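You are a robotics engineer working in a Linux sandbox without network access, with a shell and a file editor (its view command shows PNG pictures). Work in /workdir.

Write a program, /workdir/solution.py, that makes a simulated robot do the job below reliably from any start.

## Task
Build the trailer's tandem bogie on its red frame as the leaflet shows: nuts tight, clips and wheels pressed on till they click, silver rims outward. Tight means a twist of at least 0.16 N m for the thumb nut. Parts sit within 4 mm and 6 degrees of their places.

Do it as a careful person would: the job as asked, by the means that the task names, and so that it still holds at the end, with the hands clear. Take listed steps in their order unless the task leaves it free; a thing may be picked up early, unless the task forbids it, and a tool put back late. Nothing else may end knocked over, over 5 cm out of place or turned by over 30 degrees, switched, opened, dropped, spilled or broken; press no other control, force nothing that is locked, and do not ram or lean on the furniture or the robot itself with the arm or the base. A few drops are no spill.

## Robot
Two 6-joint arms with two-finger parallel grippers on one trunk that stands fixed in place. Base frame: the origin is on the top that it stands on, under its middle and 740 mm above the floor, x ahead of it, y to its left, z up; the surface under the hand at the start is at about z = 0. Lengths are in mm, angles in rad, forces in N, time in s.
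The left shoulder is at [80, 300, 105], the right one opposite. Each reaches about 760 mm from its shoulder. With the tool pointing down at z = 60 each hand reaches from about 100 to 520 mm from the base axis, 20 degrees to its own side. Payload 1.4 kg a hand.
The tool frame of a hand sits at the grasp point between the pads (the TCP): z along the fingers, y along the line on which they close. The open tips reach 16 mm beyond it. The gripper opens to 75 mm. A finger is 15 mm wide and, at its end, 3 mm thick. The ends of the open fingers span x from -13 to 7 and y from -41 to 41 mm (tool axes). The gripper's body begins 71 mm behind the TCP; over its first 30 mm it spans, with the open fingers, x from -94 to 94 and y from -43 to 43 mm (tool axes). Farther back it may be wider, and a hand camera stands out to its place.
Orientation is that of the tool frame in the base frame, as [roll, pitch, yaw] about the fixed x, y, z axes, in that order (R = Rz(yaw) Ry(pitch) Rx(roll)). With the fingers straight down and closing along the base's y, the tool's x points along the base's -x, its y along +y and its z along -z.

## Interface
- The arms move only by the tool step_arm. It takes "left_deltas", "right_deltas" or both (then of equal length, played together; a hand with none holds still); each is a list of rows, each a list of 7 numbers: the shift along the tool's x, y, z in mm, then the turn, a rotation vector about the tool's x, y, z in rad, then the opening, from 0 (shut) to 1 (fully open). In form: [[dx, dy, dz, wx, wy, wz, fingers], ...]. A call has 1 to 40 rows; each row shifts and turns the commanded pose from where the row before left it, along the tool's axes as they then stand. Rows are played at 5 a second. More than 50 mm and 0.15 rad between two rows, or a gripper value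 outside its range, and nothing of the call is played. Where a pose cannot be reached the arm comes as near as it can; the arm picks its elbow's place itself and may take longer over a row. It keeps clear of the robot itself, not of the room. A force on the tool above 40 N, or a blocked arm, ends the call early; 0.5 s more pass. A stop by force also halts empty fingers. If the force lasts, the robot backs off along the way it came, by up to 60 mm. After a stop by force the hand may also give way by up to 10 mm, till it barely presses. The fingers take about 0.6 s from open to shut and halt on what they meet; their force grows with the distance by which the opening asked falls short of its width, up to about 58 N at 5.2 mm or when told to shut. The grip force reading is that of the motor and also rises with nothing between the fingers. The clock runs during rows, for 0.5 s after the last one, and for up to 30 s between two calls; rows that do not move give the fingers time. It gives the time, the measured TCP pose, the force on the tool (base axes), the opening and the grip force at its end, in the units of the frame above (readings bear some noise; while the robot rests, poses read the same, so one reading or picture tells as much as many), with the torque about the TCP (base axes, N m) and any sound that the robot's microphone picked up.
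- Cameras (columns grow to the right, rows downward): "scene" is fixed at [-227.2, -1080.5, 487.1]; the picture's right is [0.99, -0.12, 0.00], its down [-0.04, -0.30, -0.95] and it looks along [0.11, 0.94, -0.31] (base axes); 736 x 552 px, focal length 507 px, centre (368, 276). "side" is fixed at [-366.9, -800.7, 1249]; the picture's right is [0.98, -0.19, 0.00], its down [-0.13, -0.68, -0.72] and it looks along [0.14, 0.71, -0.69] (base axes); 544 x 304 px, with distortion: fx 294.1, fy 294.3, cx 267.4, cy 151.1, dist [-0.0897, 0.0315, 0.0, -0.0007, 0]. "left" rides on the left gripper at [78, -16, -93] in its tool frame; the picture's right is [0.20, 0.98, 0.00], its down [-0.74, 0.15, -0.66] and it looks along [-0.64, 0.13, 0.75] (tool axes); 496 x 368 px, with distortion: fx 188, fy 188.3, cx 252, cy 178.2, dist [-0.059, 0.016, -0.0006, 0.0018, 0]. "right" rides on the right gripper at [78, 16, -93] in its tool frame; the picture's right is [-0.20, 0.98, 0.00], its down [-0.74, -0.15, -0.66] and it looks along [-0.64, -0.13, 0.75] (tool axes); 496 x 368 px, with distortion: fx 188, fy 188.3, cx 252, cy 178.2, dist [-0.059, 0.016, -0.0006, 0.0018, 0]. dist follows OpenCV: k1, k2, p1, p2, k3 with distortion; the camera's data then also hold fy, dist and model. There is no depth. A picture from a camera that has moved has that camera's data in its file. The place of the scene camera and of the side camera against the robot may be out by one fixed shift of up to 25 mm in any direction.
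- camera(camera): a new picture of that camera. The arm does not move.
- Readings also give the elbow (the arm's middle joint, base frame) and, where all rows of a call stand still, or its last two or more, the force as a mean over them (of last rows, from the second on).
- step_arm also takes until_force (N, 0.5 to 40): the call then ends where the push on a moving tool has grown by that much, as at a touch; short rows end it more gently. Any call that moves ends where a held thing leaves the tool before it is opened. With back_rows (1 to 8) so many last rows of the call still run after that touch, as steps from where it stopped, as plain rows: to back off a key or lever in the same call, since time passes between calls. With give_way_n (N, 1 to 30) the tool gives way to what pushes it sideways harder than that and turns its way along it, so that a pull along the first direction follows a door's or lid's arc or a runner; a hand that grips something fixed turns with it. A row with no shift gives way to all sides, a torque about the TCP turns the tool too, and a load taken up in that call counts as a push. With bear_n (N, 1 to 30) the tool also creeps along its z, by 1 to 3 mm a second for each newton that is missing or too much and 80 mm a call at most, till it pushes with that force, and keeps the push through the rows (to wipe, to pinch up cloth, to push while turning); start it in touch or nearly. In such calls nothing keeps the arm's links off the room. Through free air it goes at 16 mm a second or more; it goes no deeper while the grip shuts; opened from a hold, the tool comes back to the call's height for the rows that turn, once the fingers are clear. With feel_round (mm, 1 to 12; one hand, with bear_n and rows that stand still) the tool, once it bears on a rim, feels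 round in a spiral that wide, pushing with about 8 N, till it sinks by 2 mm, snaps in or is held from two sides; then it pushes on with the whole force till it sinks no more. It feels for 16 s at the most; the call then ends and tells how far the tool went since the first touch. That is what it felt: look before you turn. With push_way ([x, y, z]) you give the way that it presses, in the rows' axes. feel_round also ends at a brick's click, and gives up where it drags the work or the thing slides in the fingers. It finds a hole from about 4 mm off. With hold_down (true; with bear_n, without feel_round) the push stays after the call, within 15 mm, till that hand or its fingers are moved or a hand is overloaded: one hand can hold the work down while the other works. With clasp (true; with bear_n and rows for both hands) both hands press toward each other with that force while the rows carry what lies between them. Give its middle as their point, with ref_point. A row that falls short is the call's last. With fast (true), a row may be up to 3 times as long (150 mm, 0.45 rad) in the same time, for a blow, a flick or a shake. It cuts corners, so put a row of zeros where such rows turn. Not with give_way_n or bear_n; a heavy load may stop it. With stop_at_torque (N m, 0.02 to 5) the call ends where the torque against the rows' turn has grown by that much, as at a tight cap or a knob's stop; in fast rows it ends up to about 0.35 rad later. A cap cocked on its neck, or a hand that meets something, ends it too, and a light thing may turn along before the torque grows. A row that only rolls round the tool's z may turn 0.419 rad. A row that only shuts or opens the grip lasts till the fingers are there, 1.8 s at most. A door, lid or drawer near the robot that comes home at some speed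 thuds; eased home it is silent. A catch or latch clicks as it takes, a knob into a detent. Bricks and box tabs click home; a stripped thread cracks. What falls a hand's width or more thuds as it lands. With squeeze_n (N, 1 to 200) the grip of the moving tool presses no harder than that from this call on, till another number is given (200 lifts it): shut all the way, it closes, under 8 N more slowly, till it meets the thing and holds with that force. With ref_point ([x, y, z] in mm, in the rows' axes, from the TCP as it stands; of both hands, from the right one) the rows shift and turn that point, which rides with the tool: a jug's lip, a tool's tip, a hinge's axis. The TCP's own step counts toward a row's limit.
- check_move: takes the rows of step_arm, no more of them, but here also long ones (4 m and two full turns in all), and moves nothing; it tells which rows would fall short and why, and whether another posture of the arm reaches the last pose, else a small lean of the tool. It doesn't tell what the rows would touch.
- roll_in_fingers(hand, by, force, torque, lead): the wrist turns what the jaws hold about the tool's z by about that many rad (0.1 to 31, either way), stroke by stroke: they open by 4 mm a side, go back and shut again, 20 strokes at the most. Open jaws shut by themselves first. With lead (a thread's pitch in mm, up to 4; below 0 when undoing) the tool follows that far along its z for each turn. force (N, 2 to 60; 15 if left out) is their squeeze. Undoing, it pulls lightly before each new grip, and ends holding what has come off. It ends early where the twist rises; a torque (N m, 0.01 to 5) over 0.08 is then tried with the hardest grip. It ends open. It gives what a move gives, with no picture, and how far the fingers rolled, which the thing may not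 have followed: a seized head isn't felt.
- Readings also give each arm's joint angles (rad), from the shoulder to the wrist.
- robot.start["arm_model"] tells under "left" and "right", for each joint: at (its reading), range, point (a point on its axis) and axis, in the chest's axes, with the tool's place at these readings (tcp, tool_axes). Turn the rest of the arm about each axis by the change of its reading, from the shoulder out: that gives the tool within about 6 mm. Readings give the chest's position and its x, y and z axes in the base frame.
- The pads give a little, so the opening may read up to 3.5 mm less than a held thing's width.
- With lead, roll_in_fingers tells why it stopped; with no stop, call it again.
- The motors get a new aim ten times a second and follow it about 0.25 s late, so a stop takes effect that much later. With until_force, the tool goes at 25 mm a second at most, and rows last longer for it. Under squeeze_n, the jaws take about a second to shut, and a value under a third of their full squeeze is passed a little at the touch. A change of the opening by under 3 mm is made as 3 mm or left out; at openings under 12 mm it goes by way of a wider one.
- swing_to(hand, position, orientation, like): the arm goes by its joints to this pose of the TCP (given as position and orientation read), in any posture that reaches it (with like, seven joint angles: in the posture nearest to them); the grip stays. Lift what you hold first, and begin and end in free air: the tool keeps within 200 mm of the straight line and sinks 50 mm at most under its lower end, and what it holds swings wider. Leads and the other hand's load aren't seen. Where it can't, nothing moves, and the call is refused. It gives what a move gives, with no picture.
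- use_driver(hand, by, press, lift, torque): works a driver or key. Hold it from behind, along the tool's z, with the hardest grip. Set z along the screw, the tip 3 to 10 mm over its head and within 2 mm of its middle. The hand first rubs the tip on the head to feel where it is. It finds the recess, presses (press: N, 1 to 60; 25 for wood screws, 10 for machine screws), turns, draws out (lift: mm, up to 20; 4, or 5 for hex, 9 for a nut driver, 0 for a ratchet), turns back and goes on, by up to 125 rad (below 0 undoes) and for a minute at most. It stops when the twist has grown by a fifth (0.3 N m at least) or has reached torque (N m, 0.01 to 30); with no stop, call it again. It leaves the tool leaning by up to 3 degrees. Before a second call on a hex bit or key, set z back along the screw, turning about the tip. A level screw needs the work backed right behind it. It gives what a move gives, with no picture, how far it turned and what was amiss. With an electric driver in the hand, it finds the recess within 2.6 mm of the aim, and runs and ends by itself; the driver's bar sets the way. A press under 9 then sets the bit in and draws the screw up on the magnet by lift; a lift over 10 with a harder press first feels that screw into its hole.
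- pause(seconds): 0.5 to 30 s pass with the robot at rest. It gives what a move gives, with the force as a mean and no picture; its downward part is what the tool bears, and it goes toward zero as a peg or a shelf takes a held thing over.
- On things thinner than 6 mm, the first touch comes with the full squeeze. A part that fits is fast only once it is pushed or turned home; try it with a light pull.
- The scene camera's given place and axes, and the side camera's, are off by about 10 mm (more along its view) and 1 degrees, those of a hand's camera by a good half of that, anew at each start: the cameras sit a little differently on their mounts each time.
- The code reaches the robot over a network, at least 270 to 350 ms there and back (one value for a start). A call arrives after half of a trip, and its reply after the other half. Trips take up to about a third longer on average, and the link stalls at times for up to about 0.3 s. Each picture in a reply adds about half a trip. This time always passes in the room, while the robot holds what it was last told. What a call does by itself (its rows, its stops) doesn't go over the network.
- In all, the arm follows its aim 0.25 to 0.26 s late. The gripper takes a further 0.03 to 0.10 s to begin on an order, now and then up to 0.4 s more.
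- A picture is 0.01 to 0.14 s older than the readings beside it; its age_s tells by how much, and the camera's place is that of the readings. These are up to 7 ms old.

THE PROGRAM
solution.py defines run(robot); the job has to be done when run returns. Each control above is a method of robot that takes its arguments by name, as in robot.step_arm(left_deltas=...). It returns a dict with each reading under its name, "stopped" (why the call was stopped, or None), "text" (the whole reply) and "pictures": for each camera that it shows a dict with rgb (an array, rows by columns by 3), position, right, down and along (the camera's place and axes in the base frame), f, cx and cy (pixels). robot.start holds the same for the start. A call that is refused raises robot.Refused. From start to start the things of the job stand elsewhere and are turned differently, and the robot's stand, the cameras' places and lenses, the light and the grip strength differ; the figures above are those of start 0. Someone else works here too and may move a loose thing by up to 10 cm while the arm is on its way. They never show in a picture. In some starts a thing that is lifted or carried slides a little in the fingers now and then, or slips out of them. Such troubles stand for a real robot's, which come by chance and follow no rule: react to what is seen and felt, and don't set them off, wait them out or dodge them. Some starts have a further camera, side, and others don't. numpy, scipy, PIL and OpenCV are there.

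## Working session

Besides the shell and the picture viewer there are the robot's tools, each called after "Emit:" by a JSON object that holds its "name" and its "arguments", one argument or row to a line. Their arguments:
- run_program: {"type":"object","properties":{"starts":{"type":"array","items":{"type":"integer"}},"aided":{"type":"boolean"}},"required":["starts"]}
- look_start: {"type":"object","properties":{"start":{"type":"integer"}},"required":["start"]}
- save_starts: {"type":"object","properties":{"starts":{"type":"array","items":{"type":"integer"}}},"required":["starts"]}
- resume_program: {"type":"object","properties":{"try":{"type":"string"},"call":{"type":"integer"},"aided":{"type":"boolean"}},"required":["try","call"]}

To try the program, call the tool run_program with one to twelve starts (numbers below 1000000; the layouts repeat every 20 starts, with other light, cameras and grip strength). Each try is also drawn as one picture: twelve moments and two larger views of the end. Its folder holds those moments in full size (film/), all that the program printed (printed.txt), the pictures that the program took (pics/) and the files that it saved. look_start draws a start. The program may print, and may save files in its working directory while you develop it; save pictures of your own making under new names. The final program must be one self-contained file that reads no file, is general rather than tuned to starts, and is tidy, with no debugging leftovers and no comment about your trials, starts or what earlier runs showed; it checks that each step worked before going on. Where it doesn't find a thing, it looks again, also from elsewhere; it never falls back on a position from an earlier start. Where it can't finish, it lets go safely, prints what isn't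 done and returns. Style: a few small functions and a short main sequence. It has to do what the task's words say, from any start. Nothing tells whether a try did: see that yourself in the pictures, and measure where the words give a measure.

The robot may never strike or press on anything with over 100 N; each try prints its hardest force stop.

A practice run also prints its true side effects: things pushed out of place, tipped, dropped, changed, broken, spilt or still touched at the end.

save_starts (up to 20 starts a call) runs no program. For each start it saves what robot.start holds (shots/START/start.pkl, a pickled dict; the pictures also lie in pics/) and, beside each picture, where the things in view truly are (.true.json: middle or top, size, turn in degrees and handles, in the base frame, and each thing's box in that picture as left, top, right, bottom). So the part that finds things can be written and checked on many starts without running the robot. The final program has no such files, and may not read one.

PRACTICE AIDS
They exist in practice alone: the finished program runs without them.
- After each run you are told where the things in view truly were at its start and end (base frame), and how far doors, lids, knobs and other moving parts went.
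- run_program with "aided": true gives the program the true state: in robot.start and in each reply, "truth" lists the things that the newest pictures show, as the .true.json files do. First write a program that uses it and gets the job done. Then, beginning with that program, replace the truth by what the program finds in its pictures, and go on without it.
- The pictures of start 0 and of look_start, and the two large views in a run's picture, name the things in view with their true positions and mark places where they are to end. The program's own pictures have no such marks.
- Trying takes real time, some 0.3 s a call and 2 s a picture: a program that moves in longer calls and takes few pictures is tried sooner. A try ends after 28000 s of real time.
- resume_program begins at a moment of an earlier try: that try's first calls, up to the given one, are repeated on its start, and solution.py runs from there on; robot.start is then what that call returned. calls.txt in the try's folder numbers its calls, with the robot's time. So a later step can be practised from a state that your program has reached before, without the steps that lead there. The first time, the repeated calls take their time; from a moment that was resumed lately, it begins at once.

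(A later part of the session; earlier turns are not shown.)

```bash
cd /workdir && cat src/c_vision.py src/d_calibration.py src/e_finding.py
```

```text
# ---------------------------------------------------------------- pictures and shape fitting

def ramp(x, low, high):
    return np.clip((x - low) / (high - low), 0, 1)


def sample(image, uv, kind=cv2.INTER_CUBIC):
    return cv2.remap(image, uv.astype(np.float32), None, kind)


class View:
    """An undistorted picture of a hand camera, with how much each pixel looks like each paint."""
    SIZE = 544, 408

    def __init__(self, arm, picture, q, opening):
        self.arm, self.q, self.opening = arm, q, round(opening, 1)
        self.f, self.centre = picture["f"], np.array(self.SIZE) / 2
        K = [[self.f, 0, picture["cx"] - .5], [0, picture.get("fy", self.f), picture["cy"] - .5], [0, 0, 1]]
        plain = [[self.f, 0, self.centre[0]], [0, self.f, self.centre[1]], [0, 0, 1]]
        uv = cv2.initUndistortRectifyMap(np.array(K), np.array(picture.get("dist", np.zeros(5)), float), None,
                                         np.array(plain), self.SIZE, cv2.CV_32FC2)[0]
        self.rgb = sample(np.ascontiguousarray(picture["rgb"]), uv)
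        self.inside = ((uv > 2) & (uv < np.array(picture["rgb"].shape[1::-1]) - 3)).all(-1)
        self.inside[[0, -1]] = self.inside[:, [0, -1]] = False
        self.develop()

    def develop(self):
        """Takes over the arm's calibration."""
        self.pose = self.arm.tool(self.q) @ self.arm.mount
        bodies = [hull.points for hull in hand_shape(self.opening).hulls] + GRIPPER_BODY
        self.clear = self.inside & ~self.cover([apply(inv(self.arm.mount), body) for body in bodies], 2)
        self.read_paints()

    def cover(self, bodies, grow):
        """The pixels behind convex bodies that are given in the camera's frame."""
        mask = np.zeros(self.SIZE[::-1], np.uint8)
        for corners in bodies:
            cv2.fillConvexPoly(mask, cv2.convexHull(self.pixels(corners).round().astype(np.int32)), 1)
        return cv2.dilate(mask, np.ones((2 * grow + 1,) * 2)) > 0

    def read_paints(self):
        """Maps from -100 (unlike a paint) to 100, and of how tan the wood is; 0 where the picture doesn't tell."""
        log = np.log(cv2.GaussianBlur(self.rgb, (0, 0), .7).astype(np.float32) + 6)
        tones = np.stack([log[..., 1], log[..., 0] - log[..., 1], log[..., 1] - log[..., 2]])
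        wood = self.clear & (abs(tones[1] - .17) < .13) & (abs(tones[2] - .34) < .2)
        if wood.sum() > 5000:
            self.arm.wood.append(np.median(tones[:, wood], 1))
        usual = np.r_[self.arm.wood[-1][0], np.median(self.arm.wood, 0)[1:] - [.14, .25]].astype(np.float32)
        light, warm, yellow = tones - usual[:, None, None]
        tan, hue = (warm + yellow) / 2, warm / yellow.clip(.1)
        grey = ramp(tan, .14, .06)
        hole = ramp(cv2.morphologyEx(light, cv2.MORPH_BLACKHAT, np.ones((13, 13))), .4, .8) * ramp(light, -.2, -.6)
        dark = np.max([grey * ramp(light, -.15, -.45), ramp(light, -1, -1.4) * ramp(tan, .35, .2), hole], 0)
        maps = np.stack([ramp(warm, .45, .75) * ramp(hue, 1.8, 2.8),
                         dark,
                         grey,
                         grey * ramp(light, -.6, -.3),
                         ramp(yellow, .5, .8) * ramp(hue, .52, .42),
                         ramp(warm, .35, .5) * ramp(yellow, .45, .65) * ramp(hue, .42, .52)])
        self.maps = (maps * 200 - 100).astype(np.int8) * self.clear
        self.tan = np.where(self.clear & (tan > .11) & (tan < .45) & (light > -1.1), tan * 500, 0).astype(np.uint8)

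    def pixels(self, points):
        """Where points given in the camera's frame show."""
        return points[..., :2] * (self.f / np.maximum(points[..., 2:], 5)) + self.centre.astype(points.dtype)

    def cells(self, points):
        """The flat indices of those pixels; the picture's border for what is out of view."""
        u, v = np.moveaxis((self.pixels(points) + .5).astype(np.int32), -1, 0)
        return v.clip(0, self.SIZE[1] - 1) * self.SIZE[0] + u.clip(0, self.SIZE[0] - 1)


GRIPPER_BODY = [box((-75, -12), (-46, 46), (-150, -54))]


def sphere_points(n):
    z = 1 - (2 * np.arange(n) + 1) / n
    a = np.arange(n) * np.pi * (3 - 5 ** .5)
    return np.c_[np.sqrt(1 - z * z) * np.cos(a), np.sqrt(1 - z * z) * np.sin(a), z]


SIGHTS = sphere_points(400)
INNER, OUTER = 130, 70


@cache
def templates(shape):
    """For each line of sight: points that show the shape's paints, then points just around it."""
    points, paints = shape.skin()
    cell = shape.grain / 2
    size = int(2 * shape.radius / cell) + 12
    out = []
    for sight in SIGHTS:
        across = unit(np.cross(sight, [.6, .8, 0]))
        axes = np.array([across, np.cross(sight, across), sight])
        order = np.argsort(points @ sight)
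        ij = (points[order] @ axes[:2].T / cell + size / 2).astype(int)
        front = np.full((size, size), -1, np.float32)
        front[ij[:, 0], ij[:, 1]] = order
        body = cv2.morphologyEx((front >= 0).astype(np.uint8), cv2.MORPH_CLOSE, np.ones((2, 2))) | (front >= 0)
        front[paints[front.astype(int)] == ANY] = -1
        near = cv2.dilate(front, np.ones((7, 7)))
        inner, outer = front[front >= 0].astype(int), np.argwhere((near >= 0) & (body == 0))
        inner = inner[np.argsort(paints[inner], kind="stable")]
        weight = np.cumsum(np.bincount(paints[inner])[paints[inner]] ** -.45)
        inner = inner[np.searchsorted(weight, (np.arange(INNER) + .5) / INNER * weight[-1])]
        outer = outer[np.linspace(0, len(outer) - 1, OUTER).astype(int)]
        beside = near[outer[:, 0], outer[:, 1]].astype(int)
        around = np.c_[(outer + .5 - size / 2) * cell, points[beside] @ sight] @ axes
        out.append(np.c_[np.r_[points[inner], around], paints[np.r_[inner, beside]]])
    out = np.array(out, np.float32)
    return out[..., :3].copy(), out[..., 3].astype(np.int32) * np.prod(View.SIZE, dtype=np.int32)


def likeness(shape, poses, views):
    """For each pose, the sum over the views of how well the paints fit: 1 for a perfect one."""
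    points, layers = templates(shape)
    weights = np.r_[np.full(INNER, .005 / INNER), np.full(OUTER, -.005 / OUTER)].astype(np.float32)
    total = 0
    for view in views:
        M = (inv(view.pose) @ poses).astype(np.float32)
        sight = (place(inv(M)) @ SIGHTS.T).argmax(-1)
        total = total + view.maps.ravel()[layers[sight] + view.cells(apply(M, points[sight]))] @ weights
    return total


def nudge(T, x):
    """A pose shifted, and turned about its own origin, by six numbers in the outer frame's axes."""
    return shift(place(T)) @ twist(x) @ shift(-place(T)) @ T


def climb(shape, T, views, spread, rounds=7, count=120):
    """The pose near T with the best likeness, by a cloud of poses that draws together."""
    mean, root = np.zeros(6), np.diag(spread)
    for _ in range(rounds):
        x = mean + RNG.standard_normal((count, len(root))) @ root
        best = x[np.argsort(-likeness(shape, nudge(T, x), views))[:count // 8]]
        root = np.linalg.qr(np.r_[(best - best.mean(0)) * np.sqrt(.75 / len(best)), root * .5], "r")
        mean = best.mean(0)
    return nudge(T, mean)


def outline(shape, T, view, screens):
    """The shape's visible edge points: place in the camera's frame, pixel, outward normal, weight."""
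    M = inv(view.pose) @ T
    eye, e = place(inv(M)), shape.edges
    sight = unit(eye - e[:, :3])
    first, second = (e[:, 6:9] * sight).sum(1), (e[:, 9:12] * sight).sum(1)
    rim = first * second < 0
    crease = ((e[:, 6:9] * e[:, 9:12]).sum(1) < .7) & (np.minimum(first, second) > .1)
    keep = (rim | crease) & view.clear.ravel()[view.cells(apply(M, e[:, :3]))]
    for other, pose in [(shape, T), *screens]:
        A = inv(pose)
        keep[keep] = ~other.hides(place(A @ view.pose), apply(A @ T, e[keep, :3]), .15 if pose is T else -.5)
    e = e[keep]
    points = apply(M, e[:, :3])
    uv = view.pixels(points)
    along, out = (view.pixels(points + d @ M[:3, :3].T * .01) - uv for d in (e[:, 3:6], e[:, 6:9] + e[:, 9:12]))
    normal = unit(along[:, ::-1] * [-1, 1])
    normal *= np.where((normal * out).sum(1) < 0, -1, 1)[:, None]
    return points, uv, normal, np.minimum(length(along) * 100, 3), e[:, 12].astype(int), rim[keep]


def edge_offsets(view, uv, normal, paint, rim, reach):
    """How far along its normal the likeliest edge in the picture lies from each point, and how clear it is."""
    s = np.arange(-reach - 1.5, reach + 1.6, .5)
    at = uv[:, None] + s[:, None] * normal[:, None]
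    side = (normal[:, ::-1] * [-.7, .7])[:, None]
    image = view.rgb.astype(np.float32)
    colour = sample(image, at) + sample(image, at + side) + sample(image, at - side)
    slope = length(colour[:, 3:] - colour[:, :-3]) / 4.5
    s = (s[4:-1] + s[1:-4]) / 2
    before, here, after = slope[:, :-2], slope[:, 1:-1], slope[:, 2:]
    merit = np.sqrt(here) * (here > before) * (here >= after) * np.exp(-(s / reach) ** 2)
    u, v = np.moveaxis((at + .5).astype(int), -1, 0)
    fits = view.maps[paint.clip(0, ANY - 1)[:, None], v.clip(0, view.SIZE[1] - 1), u.clip(0, view.SIZE[0] - 1)]
    within, beyond = fits[:, :-5] / 200 + .5, fits[:, 5:] / 200 + .5
    merit *= np.where((paint == ANY)[:, None], 1, (.3 + within) * np.where(rim[:, None], 1.4 - beyond, 1))
    pick = np.arange(len(uv)), merit.argmax(1)
    a, b, c = before[pick], here[pick], after[pick]
    return s[pick[1]] + .25 * (a - c) / np.minimum(a - 2 * b + c, -1e-6), ramp(b, 2, 10) * (merit[pick] > 0)


def edge_terms(shape, T, view, reach, screens=()):
    """The normal equations for a nudge of T towards the picture's edges; edge length found, and expected."""
    points, uv, normal, weight, paint, rim = outline(shape, T, view, screens)
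    if len(uv) < 6:
        return np.zeros((6, 6)), np.zeros(6), 0, 0
    offset, clearness = edge_offsets(view, uv, normal, paint, rim, reach)
    pull = np.c_[normal, -(normal * points[:, :2]).sum(1) / points[:, 2]] * view.f / points[:, 2:] @ view.pose[:3, :3].T
    J = np.c_[pull, np.cross(apply(view.pose, points) - place(T), pull)]
    w = weight * clearness / (1 + (4 * offset / reach) ** 2) ** 2
    return J.T @ (J * w[:, None]), J.T @ (w * offset), weight @ (clearness * np.exp(-(offset / 1.2) ** 2)), weight.sum()


def refine(sightings, T, doubt, expected=None, reaches=(5, 4, 3, 2, 2), screens=()):
    """Fits a pose to the edges in (shape, view) pairs, loosely held at the expected pose by its six doubts.

    Returns the pose, the share of the edges that was found, and what the pictures alone tell of the pose."""
    expected = T if expected is None else expected
    for reach in reaches:
        H, g, found, total = map(sum, zip(*[edge_terms(shape, T, view, reach, screens) for shape, view in sightings]))
        back = np.r_[place(expected) - place(T), untwist(expected @ inv(T))[3:]]
        hold = 1 / (np.square(doubt) + back ** 2 / 4)
        T = nudge(T, np.linalg.solve(H + np.diag(hold), g + hold * back))
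    return T, found / max(total, 10), H
# ---------------------------------------------------------------- calibration

class Mechanism:
    """Where an arm and its camera truly are, for the joint angles that its readings mean."""

    def __init__(self, side):
        self.side, self.sign = side, 1 if side == "left" else -1
        self.shoulder = shift([60, 300 * self.sign, 105])
        self.mount = shift([78, -16 * self.sign, -93]) @ turn(Z, (90 - 11.7 * self.sign) * DEG) @ turn(X, -41.08 * DEG)
        self.pan, self.wood = None, [np.array([4.8, .14, .25])]
        self.adjust(np.zeros(12))

    def adjust(self, errors):
        """Takes the errors of the six joints' zeros and of the shoulder's pose."""
        self.errors, self.base = errors, self.shoulder @ twist(errors[6:])

    def tool(self, q):
        return self.base @ forward(q + self.errors[:6])

    def joints(self, T):
        return inverse(inv(self.base) @ T) - self.errors[:6]

    def read_joints(self, reply):
        """The joint angles as the motors read them, and less the play of the first joint and the sag of the wrist."""
        T = shift(reply[self.side + "_position"])
        T[:3, :3] = Rotation.from_euler("xyz", reply[self.side + "_orientation"]).as_matrix()
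        q = inverse(inv(self.shoulder) @ T)
        self.pan = q[0] if self.pan is None else np.clip(self.pan, q[0] - .11 * DEG, q[0] + .11 * DEG)
        pitch = q[1:4].sum()
        sag = np.array([0, 0, .65 * np.sin(pitch), .3 * np.sin(q[4]) * np.cos(pitch), 0]) * DEG
        return q, np.r_[self.pan, q[1:] + sag]


def doubts(shifts, degrees):
    return np.r_[np.broadcast_to(shifts, 3), np.broadcast_to(degrees, 3) * DEG]


def measure_fingers(arm, views):
    """The tool's pose as the camera sees it by the fingers, and what the pictures tell of it."""
    for view in views:
        view.pose, view.clear = np.eye(4), view.inside
        view.read_paints()
    sightings = [(hand_shape(view.opening), view) for view in views]
    starts = shift(box(*[np.arange(-10, 11, 5)] * 2, (-8, 0, 8))) @ inv(arm.mount)
    fits = [refine(sightings[:3], T, doubts(20, .1), reaches=(8, 8, 5, 3)) for T in starts]
    T, _, H = refine(sightings, max(fits, key=lambda fit: fit[1])[0], doubts(20, 1), reaches=(4, 3, 2, 2, 2))
    return T, H


def difference(A, B):
    """The nudge that takes the pose B to A."""
    return np.concatenate([place(A) - place(B), untwist(A @ inv(B))[..., 3:]], -1)


def whitener(H, floor):
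    """Scales a pose's error by how well a fit with these normal equations, or at best the floor, knows it."""
    spread = np.linalg.inv(H + np.eye(6) * 1e-6) * 1.5 + np.diag(np.square(floor))
    return np.linalg.inv(np.linalg.cholesky(spread))


def solve_arms(arms, fingers, fits, frame):
    """Adjusts the arms and their cameras until the fits of the frame agree; returns the frame's pose."""
    nominal = [Mechanism(arm.side).mount for arm in arms]
    limits = np.tile(np.r_[np.full(6, 2.5 * DEG), doubts(6, .8), doubts(6, .6)], len(arms))
    groups = [[(view.q, inv(view.pose) @ T, T, whitener(H, doubts(.3, .1)), view.pose)
               for view, T, H in fits if view.arm is arm] for arm in arms]

    def residuals(x):
        pose = nudge(frame, [x[0], x[1], 0, 0, 0, x[2]])
        out = [x[3:] / limits]
        for arm, own, mount, (tips, H), group in zip(arms, x[3:].reshape(-1, 18), nominal, fingers, groups):
            arm.adjust(own[:12])
            arm.mount = mount @ twist(own[12:])
            out.append(whitener(H * .05, doubts(.1, .05)) @ difference(inv(arm.mount), tips))
            if group:
                q, _, T, W, camera = map(np.array, zip(*group))
                miss = (W @ difference(camera @ inv(arm.tool(q) @ arm.mount) @ pose, T)[..., None])[..., 0]
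                out.append((miss / (1 + (miss ** 2).sum(1, keepdims=True) / 15) ** .35).ravel())
        return np.concatenate(out)

    start = np.concatenate([np.zeros(3)] + [np.r_[a.errors, untwist(inv(m) @ a.mount)] for a, m in zip(arms, nominal)])
    x = least_squares(residuals, start, x_scale=np.r_[5, 5, .02, limits], max_nfev=25).x
    residuals(x)
    return nudge(frame, [x[0], x[1], 0, 0, 0, x[2]])


def lying(x, y, yaw, z=0):
    return shift(np.stack(np.broadcast_arrays(x, y, z), -1)) @ turn(Z, yaw)


def find_frame(views):
    """The frame's rough pose on the table."""
    x, y, yaw = box(np.arange(130, 540, 15), np.arange(-240, 200, 15), np.arange(0, 180, 12) * DEG).T
    poses = lying(x, y, yaw)
    best = np.argsort(-likeness(FRAME, poses, views[::2]))[:3]
    found = np.array([climb(FRAME, T, views, doubts((10, 10, 0), (0, 0, 6)), 4, 64) for T in poses[best]])
    return found[likeness(FRAME, found, views).argmax()]


def calibrate(arms, views):
    """Calibrates both arms from their views of their own fingers and of the frame; returns the frame's pose."""
    fingers = [measure_fingers(arm, [view for view in views if view.arm is arm]) for arm in arms]
    for arm, (tips, _) in zip(arms, fingers):
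        arm.mount = inv(tips)
    for view in views:
        view.develop()
    frame = find_frame(views)
    for spread in (doubts(20, 4), doubts(6, 1), None):
        fits = []
        for view in views:
            T = frame if spread is None else climb(FRAME, frame, [view], spread, 9)
            T, share, H = refine([(FRAME, view)], T, doubts(10, 3), reaches=(5, 4, 3, 2, 2))
            if share > .4 and likeness(FRAME, T[None], [view])[0] > .15:
                fits.append((view, T, H))
        frame = solve_arms(arms, fingers, fits, frame)
        for view in views:
            view.develop()
    return frame
# ---------------------------------------------------------------- finding the parts

class Part:
    def __init__(self, kind, pose, quality=1):
        self.kind, self.pose, self.quality = kind, pose, quality
        self.seat = self.bound = None
        self.seen_by, self.fast, self.checked = [], False, False


def bottom(shape, T):
    return apply(T, shape.corners)[..., 2].min(-1)


def upright(kind, T):
    """For a round part that doesn't lie flat, the same pose with its y axis as steep as it gets."""
    return T @ turn(Z, np.arctan2(-T[2, 0], T[2, 1])) if kind.round and abs(T[2, 2]) < .9 else T


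def levelled(kind, T):
    """The nearest pose in which the part stands square on the table."""
    T = upright(kind, T)
    k = abs(T[2, :3]).argmax()
    axis = np.cross(T[:3, k] * np.sign(T[2, k]), Z)
    T = nudge(T, np.r_[0, 0, 0, unit(axis) * np.arcsin(length(axis))])
    return shift(-bottom(kind.shape, T) * Z) @ T


def views_of(point, views, screens, most):
    """The nearest views that show a point."""
    seeing = [view for view in views if view.clear.ravel()[view.cells(apply(inv(view.pose), [point]))[0]]
              and not any(shape.hides(place(inv(T) @ view.pose), apply(inv(T), [point]))[0] for shape, T in screens)]
    far = np.array([length(place(view.pose) - point) for view in seeing])
    return [seeing[k] for k in np.argsort(far)[:most] if far[k] < 2 * far.min()]


def fit_pose(kind, T, views, screens, leaning):
    """Fits a loose part's pose from near T, square on its support or free to lean."""
    level = levelled(kind, T)
    T = upright(kind, T) if leaning else shift(place(T) - place(level)) @ level
    doubt = doubts((9, 9, 2), (6, 6, 20) if leaning else (.01, .01, 20))
    T, share, _ = refine([(kind.shape, view) for view in views], T, doubt, level, (4, 3, 2, 2), screens)
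    colour = max(likeness(kind.shape, T[None], views)[0] / len(views), 0)
    T = upright(kind, T)
    usual = (.94 if leaning else 1) * (1 if kind.round or T[2, 2] > .7 else .92)
    return Part(kind, T, share ** .6 * colour ** .4 * usual * ramp(bottom(kind.shape, T), -12, -4))


def surest(parts):
    return max(parts, key=lambda part: part.quality)


def best_guess(kind, rests, point, spread, views):
    """The pose near a point, resting in one of the given ways, in which the paints fit best; and how well."""
    count = 150 if kind.shape.radius < 20 else 600
    poses = np.array([levelled(kind, rest) for rest in rests])[RNG.integers(len(rests), size=count)]
    x, y = (point[:2] + RNG.uniform(-spread, spread, (count, 2))).T
    poses = lying(x, y, RNG.uniform(0, 2 * np.pi, count), RNG.choice([0, 0, 8], count)) @ poses
    T = poses[likeness(kind.shape, poses, views[:4]).argmax()]
    step = np.clip(spread / 3, 2, 8)
    T = climb(kind.shape, T, views, doubts((step, step, 3), (0, 0, 10)), 7, 64)
    return T, likeness(kind.shape, T[None], views)[0] / len(views)


def examine(kind, point, views, screens, spread, guesses=()):
    """The best fit of a part that lies in any pose near a point."""
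    guesses = [*guesses, *(best_guess(kind, [rest], point, spread, views)[0] for rest in kind.rests)]
    found = [fit_pose(kind, T, views, screens, False) for T in guesses]
    for part in found[:]:
        T = climb(kind.shape, part.pose, views, doubts(2 + kind.shape.radius / 25, (16, 16, 5)), 9, 96)
        found.append(fit_pose(kind, T, views, screens, True))
    return surest(found)


SEARCHED = np.stack(np.meshgrid(np.arange(50., 700, 4), np.arange(-560., 640, 4), [0], indexing="ij"), -1)[:, :, 0]


def hot_spots(kind, views, most):
    """Where on the table the views agree on a patch of the part's paint."""
    points = (SEARCHED + (place(levelled(kind, kind.rests[0])) + 3 * Z)).astype(np.float32)
    total, weight = 0, 1e-6
    for view in views:
        seen = apply(inv(view.pose).astype(np.float32), points)
        cells = view.cells(seen)
        w = view.clear.ravel()[cells] / (seen ** 2).sum(-1)
        total, weight = total + w * (view.maps[kind.paint].ravel()[cells] + 100.) / 200, weight + w
    blur = np.ptp(kind.shape.corners, axis=0).min() / 12 + .5
    evidence = cv2.GaussianBlur(total / weight, (0, 0), blur) - cv2.GaussianBlur(total / weight, (0, 0), 4 * blur)
    reach = int(kind.shape.radius / 8) * 2 + 3
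    peaks = (evidence == cv2.dilate(evidence, np.ones((reach, reach)))) & (evidence > .04)
    return points[peaks][np.argsort(-evidence[peaks])][:most].astype(float)


def find_parts(kind, views, others, most):
    """The parts of a kind that the views show, the surest first; others are the (shape, pose) of known things."""
    screens = [(shape, T) for shape, T in others if shape.radius > 40]
    rough = []
    for point in hot_spots(kind, views, 30):
        seeing = views_of(point, views, screens, 6)
        for _ in range(2 if len(seeing) > 1 else 0):
            rough.append(Part(kind, *best_guess(kind, kind.rests, point, kind.shape.radius * .55, seeing)))
    found = []
    for part in distinct(rough, others, .2)[:most + 4]:
        seeing = views_of(place(part.pose), views, screens, 8)
        found += [examine(kind, place(part.pose), seeing, screens, kind.shape.radius / 5)] if seeing else []
    return distinct(found, others, .35)[:most]


def distinct(parts, others, least):
    """Those parts of some quality that lie low and neither in a known thing nor in a surer part."""
    kept = []
    for part in sorted(parts, key=lambda part: -part.quality):
        shape, taken = part.kind.shape, others + [(other.kind.shape, other.pose) for other in kept]
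        if part.quality > least and bottom(shape, part.pose) < 30 and not any(overlap(shape, part.pose, *o) for o in taken):
            kept.append(part)
    return kept


def overlap(shape, T, other, pose):
    """Whether a good part of one body lies within another."""
    if length(place(T) - place(pose)) < min(shape.radius, other.radius) / 2:
        return True
    return (other.depth(apply(inv(pose) @ T, shape.skin(400)[0])) > -1.5).mean() > .2


HUB, TYRE = lathe((9, 13), (13, 13), (17, 13), sides=16), lathe((27, 13), (31, 13))


def shine(T, views, screens):
    """How much more than a plain one the hub on a wheel's +z side stands out from its tyre; 0 where unseen."""
    total, weight = 0, .02
    for view in views:
        eye, tones = place(inv(T) @ view.pose), []
        for points in apply(T, HUB), apply(T, TYRE):
            cells = view.cells(apply(inv(view.pose), points))
            seen = view.clear.ravel()[cells] & (points[:, 2] > min(T[2, 3] - 24, 24))
            for shape, pose in screens:
                seen &= ~shape.hides(place(inv(pose) @ view.pose), apply(inv(pose), points), -3)
            tones.append(np.log(view.rgb.reshape(-1, 3)[cells[seen]].mean(1) + 6))
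        if min(map(len, tones)) > 24:
            w = ramp(unit(eye)[2], .25, .7) * (150 / length(eye)) ** 2
            total, weight = total + w * (np.median(tones[0]) - np.median(tones[1]) - .45), weight + w
    return total / weight


def turn_silver_up(part, views, screens):
    """Turns a wheel's pose so that its z points out of the silver rim."""
    front, back = shine(part.pose, views, screens), shine(part.pose @ FLIP, views, screens)
    log("shine", round(front, 2), round(back, 2), show(part.pose))  #D
    part.pose = part.pose if front > back else part.pose @ FLIP
```

Emit:
{"name": "run_program", "arguments": {
  "starts": [0],
  "aided": true
}}

```text
start 0: the program ran to its end; ended at 371 s after 209 calls; force stops 0; side effects: none; picture: runs/029_start0/film.png
truly, at the start (base frame, mm): bogie frame middle [296.0, -6.0, 35.0], turned -89.0 degrees; leaf spring middle [484.0, 436.0, 11.0], turned 146.0 degrees; clamp washer middle [536.0, 302.0, 4.0], turned 71.0 degrees; leaf spring middle [263.0, 142.0, 11.0], turned 58.0 degrees; clamp washer middle [412.0, 546.0, 4.0], turned 48.0 degrees; axle middle [236.0, -311.0, 16.0], turned -2.0 degrees; axle middle [444.0, -175.0, 23.0], turned -95.0 degrees; thumb nut middle [477.0, 40.0, 6.0], turned -29.0 degrees; thumb nut middle [482.0, -54.0, 6.0], turned 23.0 degrees; trailer wheel middle [243.0, 324.0, 50.0], turned -96.0 degrees; trailer wheel middle [259.0, -117.0, 50.0], turned -105.0 degrees; trailer wheel middle [237.0, 267.0, 50.0], turned -96.0 degrees; trailer wheel middle [244.0, -173.0, 50.0], turned -105.0 degrees; axle clip middle [316.0, 315.0, 7.0], turned -34.0 degrees; axle clip middle [223.0, 420.0, 7.0], turned -148.0 degrees; axle clip middle [598.0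, 330.0, 7.0], turned 138.0 degrees
truly, at the end (base frame, mm): bogie frame middle [296.0, -6.0, 35.0], turned -89.0 degrees; leaf spring middle [295.0, 28.0, 51.0], turned 92.0 degrees; clamp washer middle [297.0, -39.0, 56.0], turned 158.0 degrees; leaf spring middle [297.0, -40.0, 51.0], turned 91.0 degrees; clamp washer middle [295.0, 28.0, 56.0], turned -40.0 degrees; axle middle [236.0, -311.0, 16.0], turned -2.0 degrees; axle middle [444.0, -175.0, 23.0], turned -95.0 degrees; thumb nut middle [477.0, 40.0, 6.0], turned -29.0 degrees; thumb nut middle [482.0, -54.0, 6.0], turned 23.0 degrees; trailer wheel middle [243.0, 324.0, 50.0], turned -96.0 degrees; trailer wheel middle [259.0, -117.0, 50.0], turned -105.0 degrees; trailer wheel middle [237.0, 267.0, 50.0], turned -96.0 degrees; trailer wheel middle [244.0, -173.0, 50.0], turned -105.0 degrees; axle clip middle [316.0, 315.0, 7.0], turned -34.0 degrees; axle clip middle [223.0, 420.0, 7.0], turned -148.0 degrees; wheel cradle middle [251.0, -145.0, 11.0], turned -105.0 degrees
washer: the fingers met something; trying again
cpu 35 calls 209
```

```bash
cd /workdir && grep -v '^\[[0-9]*\]\.' runs/029_start0/log.txt | cut -c1-220; ls runs/029_start0 | head -20
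```

```text
[47] shine -0.15 0.61 (239.2,326.3,48.8 yaw -5 z [-0.09, -1.0, -0.0])
[47] found wheel (239.2,326.3,48.8 yaw -5 z [0.09, 1.0, 0.0]) 0.54
[47] shine 0.0 -0.2 (232.6,269.8,47.3 yaw 174 z [0.1, 0.99, 0.0])
[47] found wheel (232.6,269.8,47.3 yaw 174 z [0.1, 0.99, 0.0]) 0.53
[47] shine -0.29 0.0 (249.2,-143.1,30.3 yaw -150 z [-0.0, 0.0, 1.0])
[47] found wheel (249.2,-143.1,30.3 yaw -150 z [0.0, -0.0, -1.0]) 0.43
[47] shine -0.33 0.0 (333.2,-506.8,39.5 yaw -87 z [-1.0, -0.05, 0.0])
[47] found wheel (333.2,-506.8,39.5 yaw -87 z [1.0, 0.05, -0.0]) 0.39
[47] found axle (236.7,-310.3,15.5 yaw -91 z [-1.0, 0.02, -0.0]) 0.69
[47] found axle (445.1,-171.8,23.0 yaw -4 z [-0.07, -1.0, -0.0]) 0.66
[47] found leaf spring (480.9,441.5,11.5 yaw 147 z [-0.0, -0.0, 1.0]) 0.66
[47] found leaf spring (260.8,143.9,10.7 yaw 58 z [0.0, -0.0, 1.0]) 0.62
[47] found clip (313.1,317.5,5.5 yaw 145 z [0.0, 0.0, 1.0]) 0.7
[47] found clip (219.9,422.5,6.5 yaw 34 z [0.0, 0.0, 1.0]) 0.69
[47] found clip (277.6,457.0,6.0 yaw 127 z [-0.0, 0.0, 1.0]) 0.69
[47] found clip (596.0,335.9,6.6 yaw 140 z [-0.0, -0.0, 1.0]) 0.54
[47] found thumb nut (476.2,43.5,3.9 yaw 118 z [-0.0, 0.0, 1.0]) 0.84
[47] found thumb nut (482.2,-51.8,4.4 yaw 51 z [0.0, 0.0, 1.0]) 0.82
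[47] found washer (408.0,550.9,4.4 yaw 120 z [-0.0, -0.0, 1.0]) 0.79
[47] found washer (534.5,306.9,3.8 yaw 32 z [-0.0, -0.0, 1.0]) 0.7
[47] checkpoint leaf spring cpu 29
[47] choose leaf spring [[2.3, 1.9], [2.3, 1.9]] stops 0
[48] route 19 35.0
[52] inspect leaf spring left (260.6,144.2,10.3 yaw 58 z [0.0, -0.0, 1.0]) 0.78 [-0.2  0.3 -0.4]
[52] choose leaf spring [[2.0, 1.6], [2.0, 1.6]] stops 0
[56] inspect leaf spring left (479.8,441.0,11.7 yaw -33 z [-0.0, -0.0, 1.0]) 0.78 [-1.2 -0.5  0.2]
[56] choose leaf spring [[2.0, 1.6], [2.0, 1.6]] stops 0
[58] hover leaf spring 0.64 [-0.7  0.3 -0.1] [-0.1  0.2  0.2] (479.2,440.1,20.7 yaw -123 z [0.1, 0.15, -0.98])
[67] gripped -0.8 13.2 [1.8 0.  0.9]
[72] load 0.8 0.77 [-0.  -0.   0.1] [-0.1 -0.6  0. ] 13.2
[72] frame 0.77 [-0.3  0.6  0.3] [-0.3  0.3  0. ]
[84] led in leaf spring 1 0 3.6 [-0.6  0.1  0.8] [0.2, -0.4, 3.1] (294.2,30.8,64.2 yaw -178 z [0.16, -0.0, -0.99])
[86] checkpoint leaf spring cpu 30
[88] frame 0.78 [-0.5 -1.2 -0.5] [-0.2 -0.1 -0.2]
[88] SEATED leaf spring 1 0.55 [-0.1 -0.1  0.6] [ 0.9 -0.1  0.7]
[88] checkpoint leaf spring cpu 30
[88] choose leaf spring [[1.9]] stops 0
[90] hover leaf spring 0.67 [-0.1  0.3  0.1] [-0.1 -0.1 -0.1] (259.6,144.8,19.3 yaw 148 z [0.15, -0.09, -0.98])
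[96] gripped -1.3 13.2 [-1.   0.  -0.2]
[105] load 0.75 0.64 [ 0.7  0.1 -0.2] [-0.1  0.4 -0.1] 13.2
[105] frame 0.82 [ 1.2  1.9 -0.2] [ 0.9 -0.2  0.4]
[117] led in leaf spring 0 0 6.3 [-0.8 -0.   2. ] [1.3, -2.4, 6.4] (295.2,-37.4,63.2 yaw -178 z [0.18, 0.01, -0.98])
[119] checkpoint leaf spring cpu 30
[121] frame 0.79 [-0.7  0.4 -0.9] [-0.   0.  -0.2]
[121] SEATED leaf spring 0 0.46 [-0.3 -0.4  1.2] [-0.5  0.  -0. ]
[121] checkpoint washer cpu 31
[121] choose washer [[1.4, 0.9], [9.8, 10.0]] stops 0
[125] inspect washer left (406.5,551.1,4.1 yaw -132 z [-0.0, -0.0, 1.0]) 0.85 [-1.4  0.2 -0.2]
[125] choose washer [[1.5, 1.0], [9.8, 10.0]] stops 0
[128] hover washer 0.89 [-0.3  0.9  0.1] [-0.2 -0.1 -0. ] (407.1,550.3,17.0 yaw 123 z [0.0, 0.0, -1.0])
[136] gripped 0.6 16.1 [-0.1  0.   0.6]
[139] load 0.8 0.46 [-0.3  0.1  0.5] [-0.  -2.1 -0. ] 15.8
[139] frame 0.79 [ 0.8 -1.   0.8] [-0.5 -0.1  0. ]
[153] led in washer 1 0 0.4 [ 0.  -0.1  0.4] [1.3, -1.9, 2.4] (293.0,30.3,69.3 yaw 32 z [0.03, 0.01, -1.0])
[155] checkpoint washer cpu 31
[157] frame 0.78 [-0.6 -0.3  0.6] [-0.1  0.  -0.1]
[157] SEATED washer 1 0.65 [0.4 0.7 0.4] [-1.6  0.9  0. ]
[157] checkpoint washer cpu 31
[157] choose washer [[9.9]] stops 0
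[157] route 47 80.0
[161] inspect washer left (533.2,307.3,3.6 yaw 93 z [-0.0, 0.0, 1.0]) 0.83 [-1.2  0.3 -0.2]
[161] choose washer [[9.1]] stops 0
[164] hover washer 0.95 [-0.1 -1.4  0.2] [-0.1 -0.   0. ] (530.7,315.4,16.1 yaw -72 z [0.2, -0.61, -0.77])
[171] TROUBLE the fingers met something
[173] checkpoint washer cpu 32
[173] choose washer [[17.9]] stops 190
[178] inspect washer left (532.8,307.4,6.0 yaw -23 z [0.0, 0.0, 1.0]) 0.77 [-0.3  1.5  2.2]
[178] choose washer [[7.5]] stops 0
[181] hover washer 0.68 [ 0.3  0.4 -0.5] [ 0.2  0.  -0. ] (530.2,313.9,17.8 yaw 112 z [0.24, -0.6, -0.77])
[187] gripped 0.7 16.5 [0.3 0.  0.6]
[188] route 38 64.0
[195] load 0.39 0.83 [1.5 0.  0.8] [ 0.  2. -0.] 16.5
[195] frame 0.75 [0.5 1.1 0.1] [0.3 0.2 0.4]
[205] led in washer 0 0 -0.3 [-0.4  0.3 -0.3] [-0.1, 3.0, -0.5] (290.3,-38.6,70.0 yaw -163 z [0.64, 0.2, -0.75])
[207] checkpoint washer cpu 35
[209] frame 0.71 [-0.1 -0.3  0.2] [-0.1  0.2 -0. ]
[209] SEATED washer 0 0.66 [-0.   0.5  0. ] [-0.3 -1.  -0. ]
[209] checkpoint thumb nut cpu 35
calls.txt
film
film.png
log.txt
pics
printed.txt
s119.pkl
s121.pkl
s155.pkl
s157.pkl
s173.pkl
s207.pkl
s209.pkl
s47.pkl
s86.pkl
s88.pkl
solution.py
v105.pkl
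v11.pkl
v121.pkl
```

View /workdir/runs/029_start0/film.png

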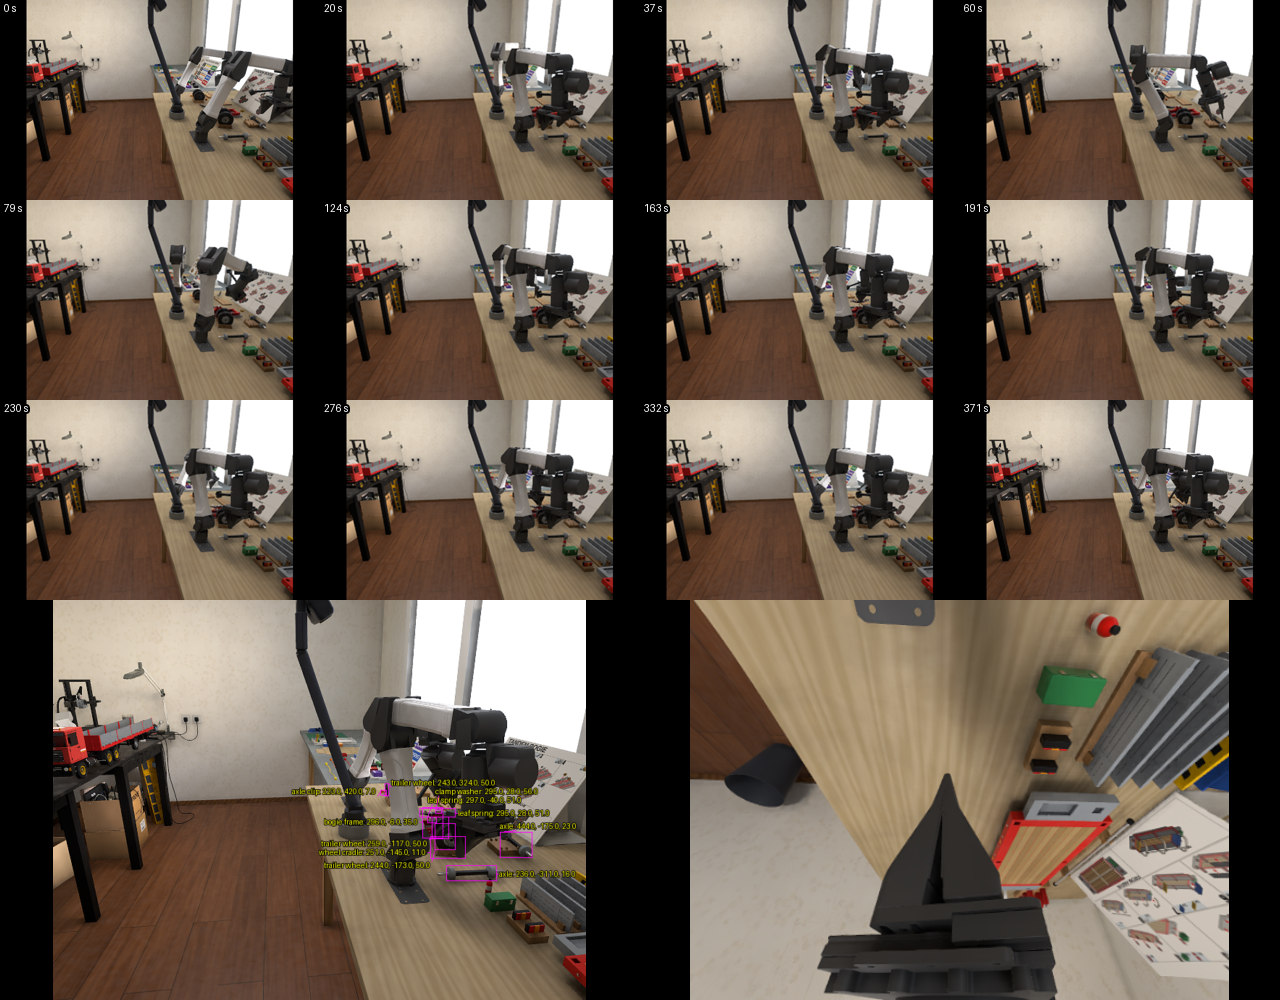

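```bash
cd /workdir && echo '{"until":"axle","try":"029_start0","call":209}' > dev/config.json && cat dev/lab.py dev/det.py && tail -3 runs/029_start0/calls.txt | cut -c1-200
```

```text
import sys,time,pickle,glob; sys.path.insert(0,'/workdir/dev')
from sol import *
import sol
np.set_printoptions(precision=2, suppress=True, linewidth=200)
def sheet(ims, cols, f='/workdir/dev/v.png'):
    h = max(i.shape[0] for i in ims); w = max(i.shape[1] for i in ims); o = np.zeros((h * ((len(ims) + cols - 1) // cols), w * cols, 3), np.uint8)
    for k, i in enumerate(ims): o[k // cols * h:k // cols * h + i.shape[0], k % cols * w:k % cols * w + i.shape[1]] = i if i.ndim==3 else i[...,None]
    cv2.imwrite(f, o)
def draw(v, items=(), sc=1, roi=None, screens=(), img=None, gam=1):
    im = v.rgb[:, :, ::-1] if img is None else img
    if gam!=1: im=(255*(im/255)**gam).astype(np.uint8)
    im = cv2.resize(im, None, fx=sc, fy=sc, interpolation=cv2.INTER_CUBIC); U=[]
    for m, T in items:
        uv = outline(m, T, v, screens)[1]; U.append(v.pixels(place(inv(v.pose)@T)))
        for p in uv: cv2.circle(im, tuple(int(round(x)) for x in (p + .5) * sc - .5), 1 if sc>7 else 0, (0, 255, 0), -1)
    if roi is not None:
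        c = U[0] if len(roi) == 2 else roi[2:]
        im = cv2.getRectSubPix(im, (int(roi[0] * sc), int(roi[1] * sc)), tuple(float(int(x * sc)) for x in c))
    return im[::-1, ::-1].copy()
def oldlog(path):
    L=pickle.load(open(path,'rb')); arms={s:Mechanism(s) for s in('left','right')}
    V=[View(arms[e[1]],e[3],arms[e[1]].read_joints(e[4])[1],e[4][e[1]+'_opening']) for e in L if e[0]=='pic']
    for v,e in zip(V,[e for e in L if e[0]=='pic']): v.tag=e[2]
    return arms,V,L[-1][1]
STARTS=[0,2,5,6,8,11,14,15,18]
def survey(s):
    import os
    arms,V,truth=oldlog(f'/workdir/runs/007_start{s}/log.pkl'); A=list(arms.values()); f=f'/workdir/dev/cal{s}.pkl'
    if not os.path.exists(f):
        F=calibrate(A,V); pickle.dump(([(a.errors,a.mount) for a in A],F),open(f,'wb'))
    cal,F=pickle.load(open(f,'rb'))
    for a,(e,m) in zip(A,cal): a.adjust(e); a.mount=m
    for v in V: v.develop()
    return A,V,F,truth
def painted(v):
    col=np.array([[0,0,255],[0,0,0],[255,128,0],[255,255,255],[0,255,255],[0,128,255]],float); im=np.full(v.rgb.shape,(60,110,60),float)
    for k in (2,0,1,3,4,5):
        w=((v.maps[k]+100.)/200*v.clear)[...,None]; im=im*(1-w)+w*col[k]
    return im.astype(np.uint8)
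def align(F,truth):
    tr=[x for x in truth if 'frame' in x['name']][0]; c=[F@turn(Z,k*np.pi)@inv(lying(*tr['centre'][:2],tr['yaw']*DEG)) for k in(0,1)]
    return max(c,key=lambda T:T[0,0])
TN={'leaf spring':'leaf spring','washer':'clamp washer','thumb nut':'thumb nut','axle':'axle','clip':'axle clip','wheel':'trailer wheel'}
def tilt(T): return round(np.degrees(np.arccos(np.clip(T[2,2],-1,1))))
from lab import *
for s in STARTS[int(sys.argv[1])::2]:
    A,V,F,truth=survey(s); M=align(F,truth); others=[(FRAME,F)]; print('start',s)
    for k in (WHEEL,AXLE,SPRING,CLIP,NUT,WASHER):
        t=time.time(); P=find_parts(k,V,others,len(k.seats)+1); tr=[x for x in truth if x['name']==TN[k.name]]; C=apply(M,[x['centre'] for x in tr]); out=[]
        for p in P:
            j=length(C-place(p.pose)).argmin(); d=place(p.pose)-C[j]; tl=tilt(p.pose); tl=min(tl,180-tl) if k.round else tl
            out.append(f"{p.quality:.2f}"[1:]+(f" {length(d[:2]):.0f},{d[2]:.0f}"+(f" t{tl}/{tr[j]['tilt']}" if abs(tl-(90 if k in(WHEEL,AXLE) else tr[j]['tilt']))>3 else '') if length(d)<25 else f"X{place(p.pose).round().astype(int)}"))
        print(f'  {k.name[:6]:6s} {time.time()-t:.0f}s',len(tr),' | '.join(out)); others+=[(k.shape,p.pose) for p in P[:len(k.seats)]]
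207 368.1 s step_arm
208 370.2 s step_arm
209 370.5 s camera
```

Emit:
{"name": "resume_program", "arguments": {
  "try": "029_start0",
  "call": 209,
  "aided": true
}}

```text
start 0: the program ran to its end; ended at 1590 s after 560 calls; force stops 0; side effects: none; picture: runs/030_start0/film.png
truly, at the start (base frame, mm): bogie frame middle [296.0, -6.0, 35.0], turned -89.0 degrees; leaf spring middle [484.0, 436.0, 11.0], turned 146.0 degrees; clamp washer middle [536.0, 302.0, 4.0], turned 71.0 degrees; leaf spring middle [263.0, 142.0, 11.0], turned 58.0 degrees; clamp washer middle [412.0, 546.0, 4.0], turned 48.0 degrees; axle middle [236.0, -311.0, 16.0], turned -2.0 degrees; axle middle [444.0, -175.0, 23.0], turned -95.0 degrees; thumb nut middle [477.0, 40.0, 6.0], turned -29.0 degrees; thumb nut middle [482.0, -54.0, 6.0], turned 23.0 degrees; trailer wheel middle [243.0, 324.0, 50.0], turned -96.0 degrees; trailer wheel middle [259.0, -117.0, 50.0], turned -105.0 degrees; trailer wheel middle [237.0, 267.0, 50.0], turned -96.0 degrees; trailer wheel middle [244.0, -173.0, 50.0], turned -105.0 degrees; axle clip middle [316.0, 315.0, 7.0], turned -34.0 degrees; axle clip middle [223.0, 420.0, 7.0], turned -148.0 degrees; axle clip middle [598.0, 330.0, 7.0], turned 138.0 degrees
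truly, at the end (base frame, mm): bogie frame middle [296.0, -5.0, 35.0], turned -89.0 degrees; leaf spring middle [295.0, 29.0, 51.0], turned 92.0 degrees; clamp washer middle [297.0, -39.0, 56.0], turned 158.0 degrees; leaf spring middle [297.0, -40.0, 51.0], turned 91.0 degrees; axle middle [236.0, -311.0, 16.0], turned -2.0 degrees; axle middle [444.0, -175.0, 23.0], turned -95.0 degrees; thumb nut middle [295.0, 29.0, 65.0], turned 26.0 degrees; thumb nut middle [482.0, -54.0, 6.0], turned 23.0 degrees; trailer wheel middle [243.0, 324.0, 50.0], turned -96.0 degrees; trailer wheel middle [259.0, -117.0, 50.0], turned -105.0 degrees; trailer wheel middle [237.0, 267.0, 50.0], turned -96.0 degrees; trailer wheel middle [244.0, -173.0, 50.0], turned -105.0 degrees; axle clip middle [223.0, 420.0, 7.0], turned -148.0 degrees; model toolbox middle [235.0, -438.0, 16.0], turned -90.0 degrees; tail lamp middle [242.0, -500.0, 20.0], turned -90.0 degrees; model fire extinguisher middle [240.0, -385.0, 22.0], turned -90.0 degrees
 stopped in row 16 (left hand): the held thing left the tool; the commanded pose is now the measured one; trying again
thumb nut: stopped in row 15 (left hand): the held thing left the tool; the commanded pose is now the measured one; trying again
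thumb nut: stopped in row 17 (left hand): the held thing left the tool; the commanded pose is now the measured one; trying again
thumb nut: stopped in row 17 (left hand): the held thing left the tool; the commanded pose is now the measured one; trying again
thumb nut: stopped in row 28 (left hand): the held thing left the tool; the commanded pose is now the measured one; trying again
thumb nut: stopped in row 21 (left hand): the held thing left the tool; the commanded pose is now the measured one; trying again
thumb nut: stopped in row 15 (left hand): the held thing left the tool; the commanded pose is now the measured one; trying again
thumb nut: stopped in row 23 (left hand): the held thing left the tool; the commanded pose is now the measured one; trying again
thumb nut: stopped in row 22 (left hand): the held thing left the tool; the commanded pose is now the measured one; trying again
thumb nut: stopped in row 16 (left hand): the held thing left the tool; the commanded pose is now the measured one; trying again
thumb nut: stopped in row 17 (left hand): the held thing left the tool; the commanded pose is now the measured one; trying again
thumb nut: stopped in row 15 (left hand): the held thing left the tool; the commanded pose is now the measured one; trying again
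thumb nut: stopped in row 17 (left hand): the held thing left the tool; the commanded pose is now the measured one; trying again
thumb nut: stopped in row 16 (left hand): the held thing left the tool; the commanded pose is now the measured one; trying again
thumb nut: stopped in row 15 (left hand): the held thing left the tool; the commanded pose is now the measured one; trying again
thumb nut: stopped in row 11 (left hand): the held thing left the tool; the commanded pose is now the measured one; trying again
thumb nut: stopped in row 29 (left hand): the held thing left the tool; the commanded pose is now the measured one; trying again
thumb nut: stopped in row 15 (left hand): the held thing left the tool; the commanded pose is now the measured one; trying again
thumb nut: stopped in row 22 (left hand): the held thing left the tool; the commanded pose is now the measured one; trying again
Not done: thumb nuts, axles, clips, wheels
cpu 8 calls 769
```

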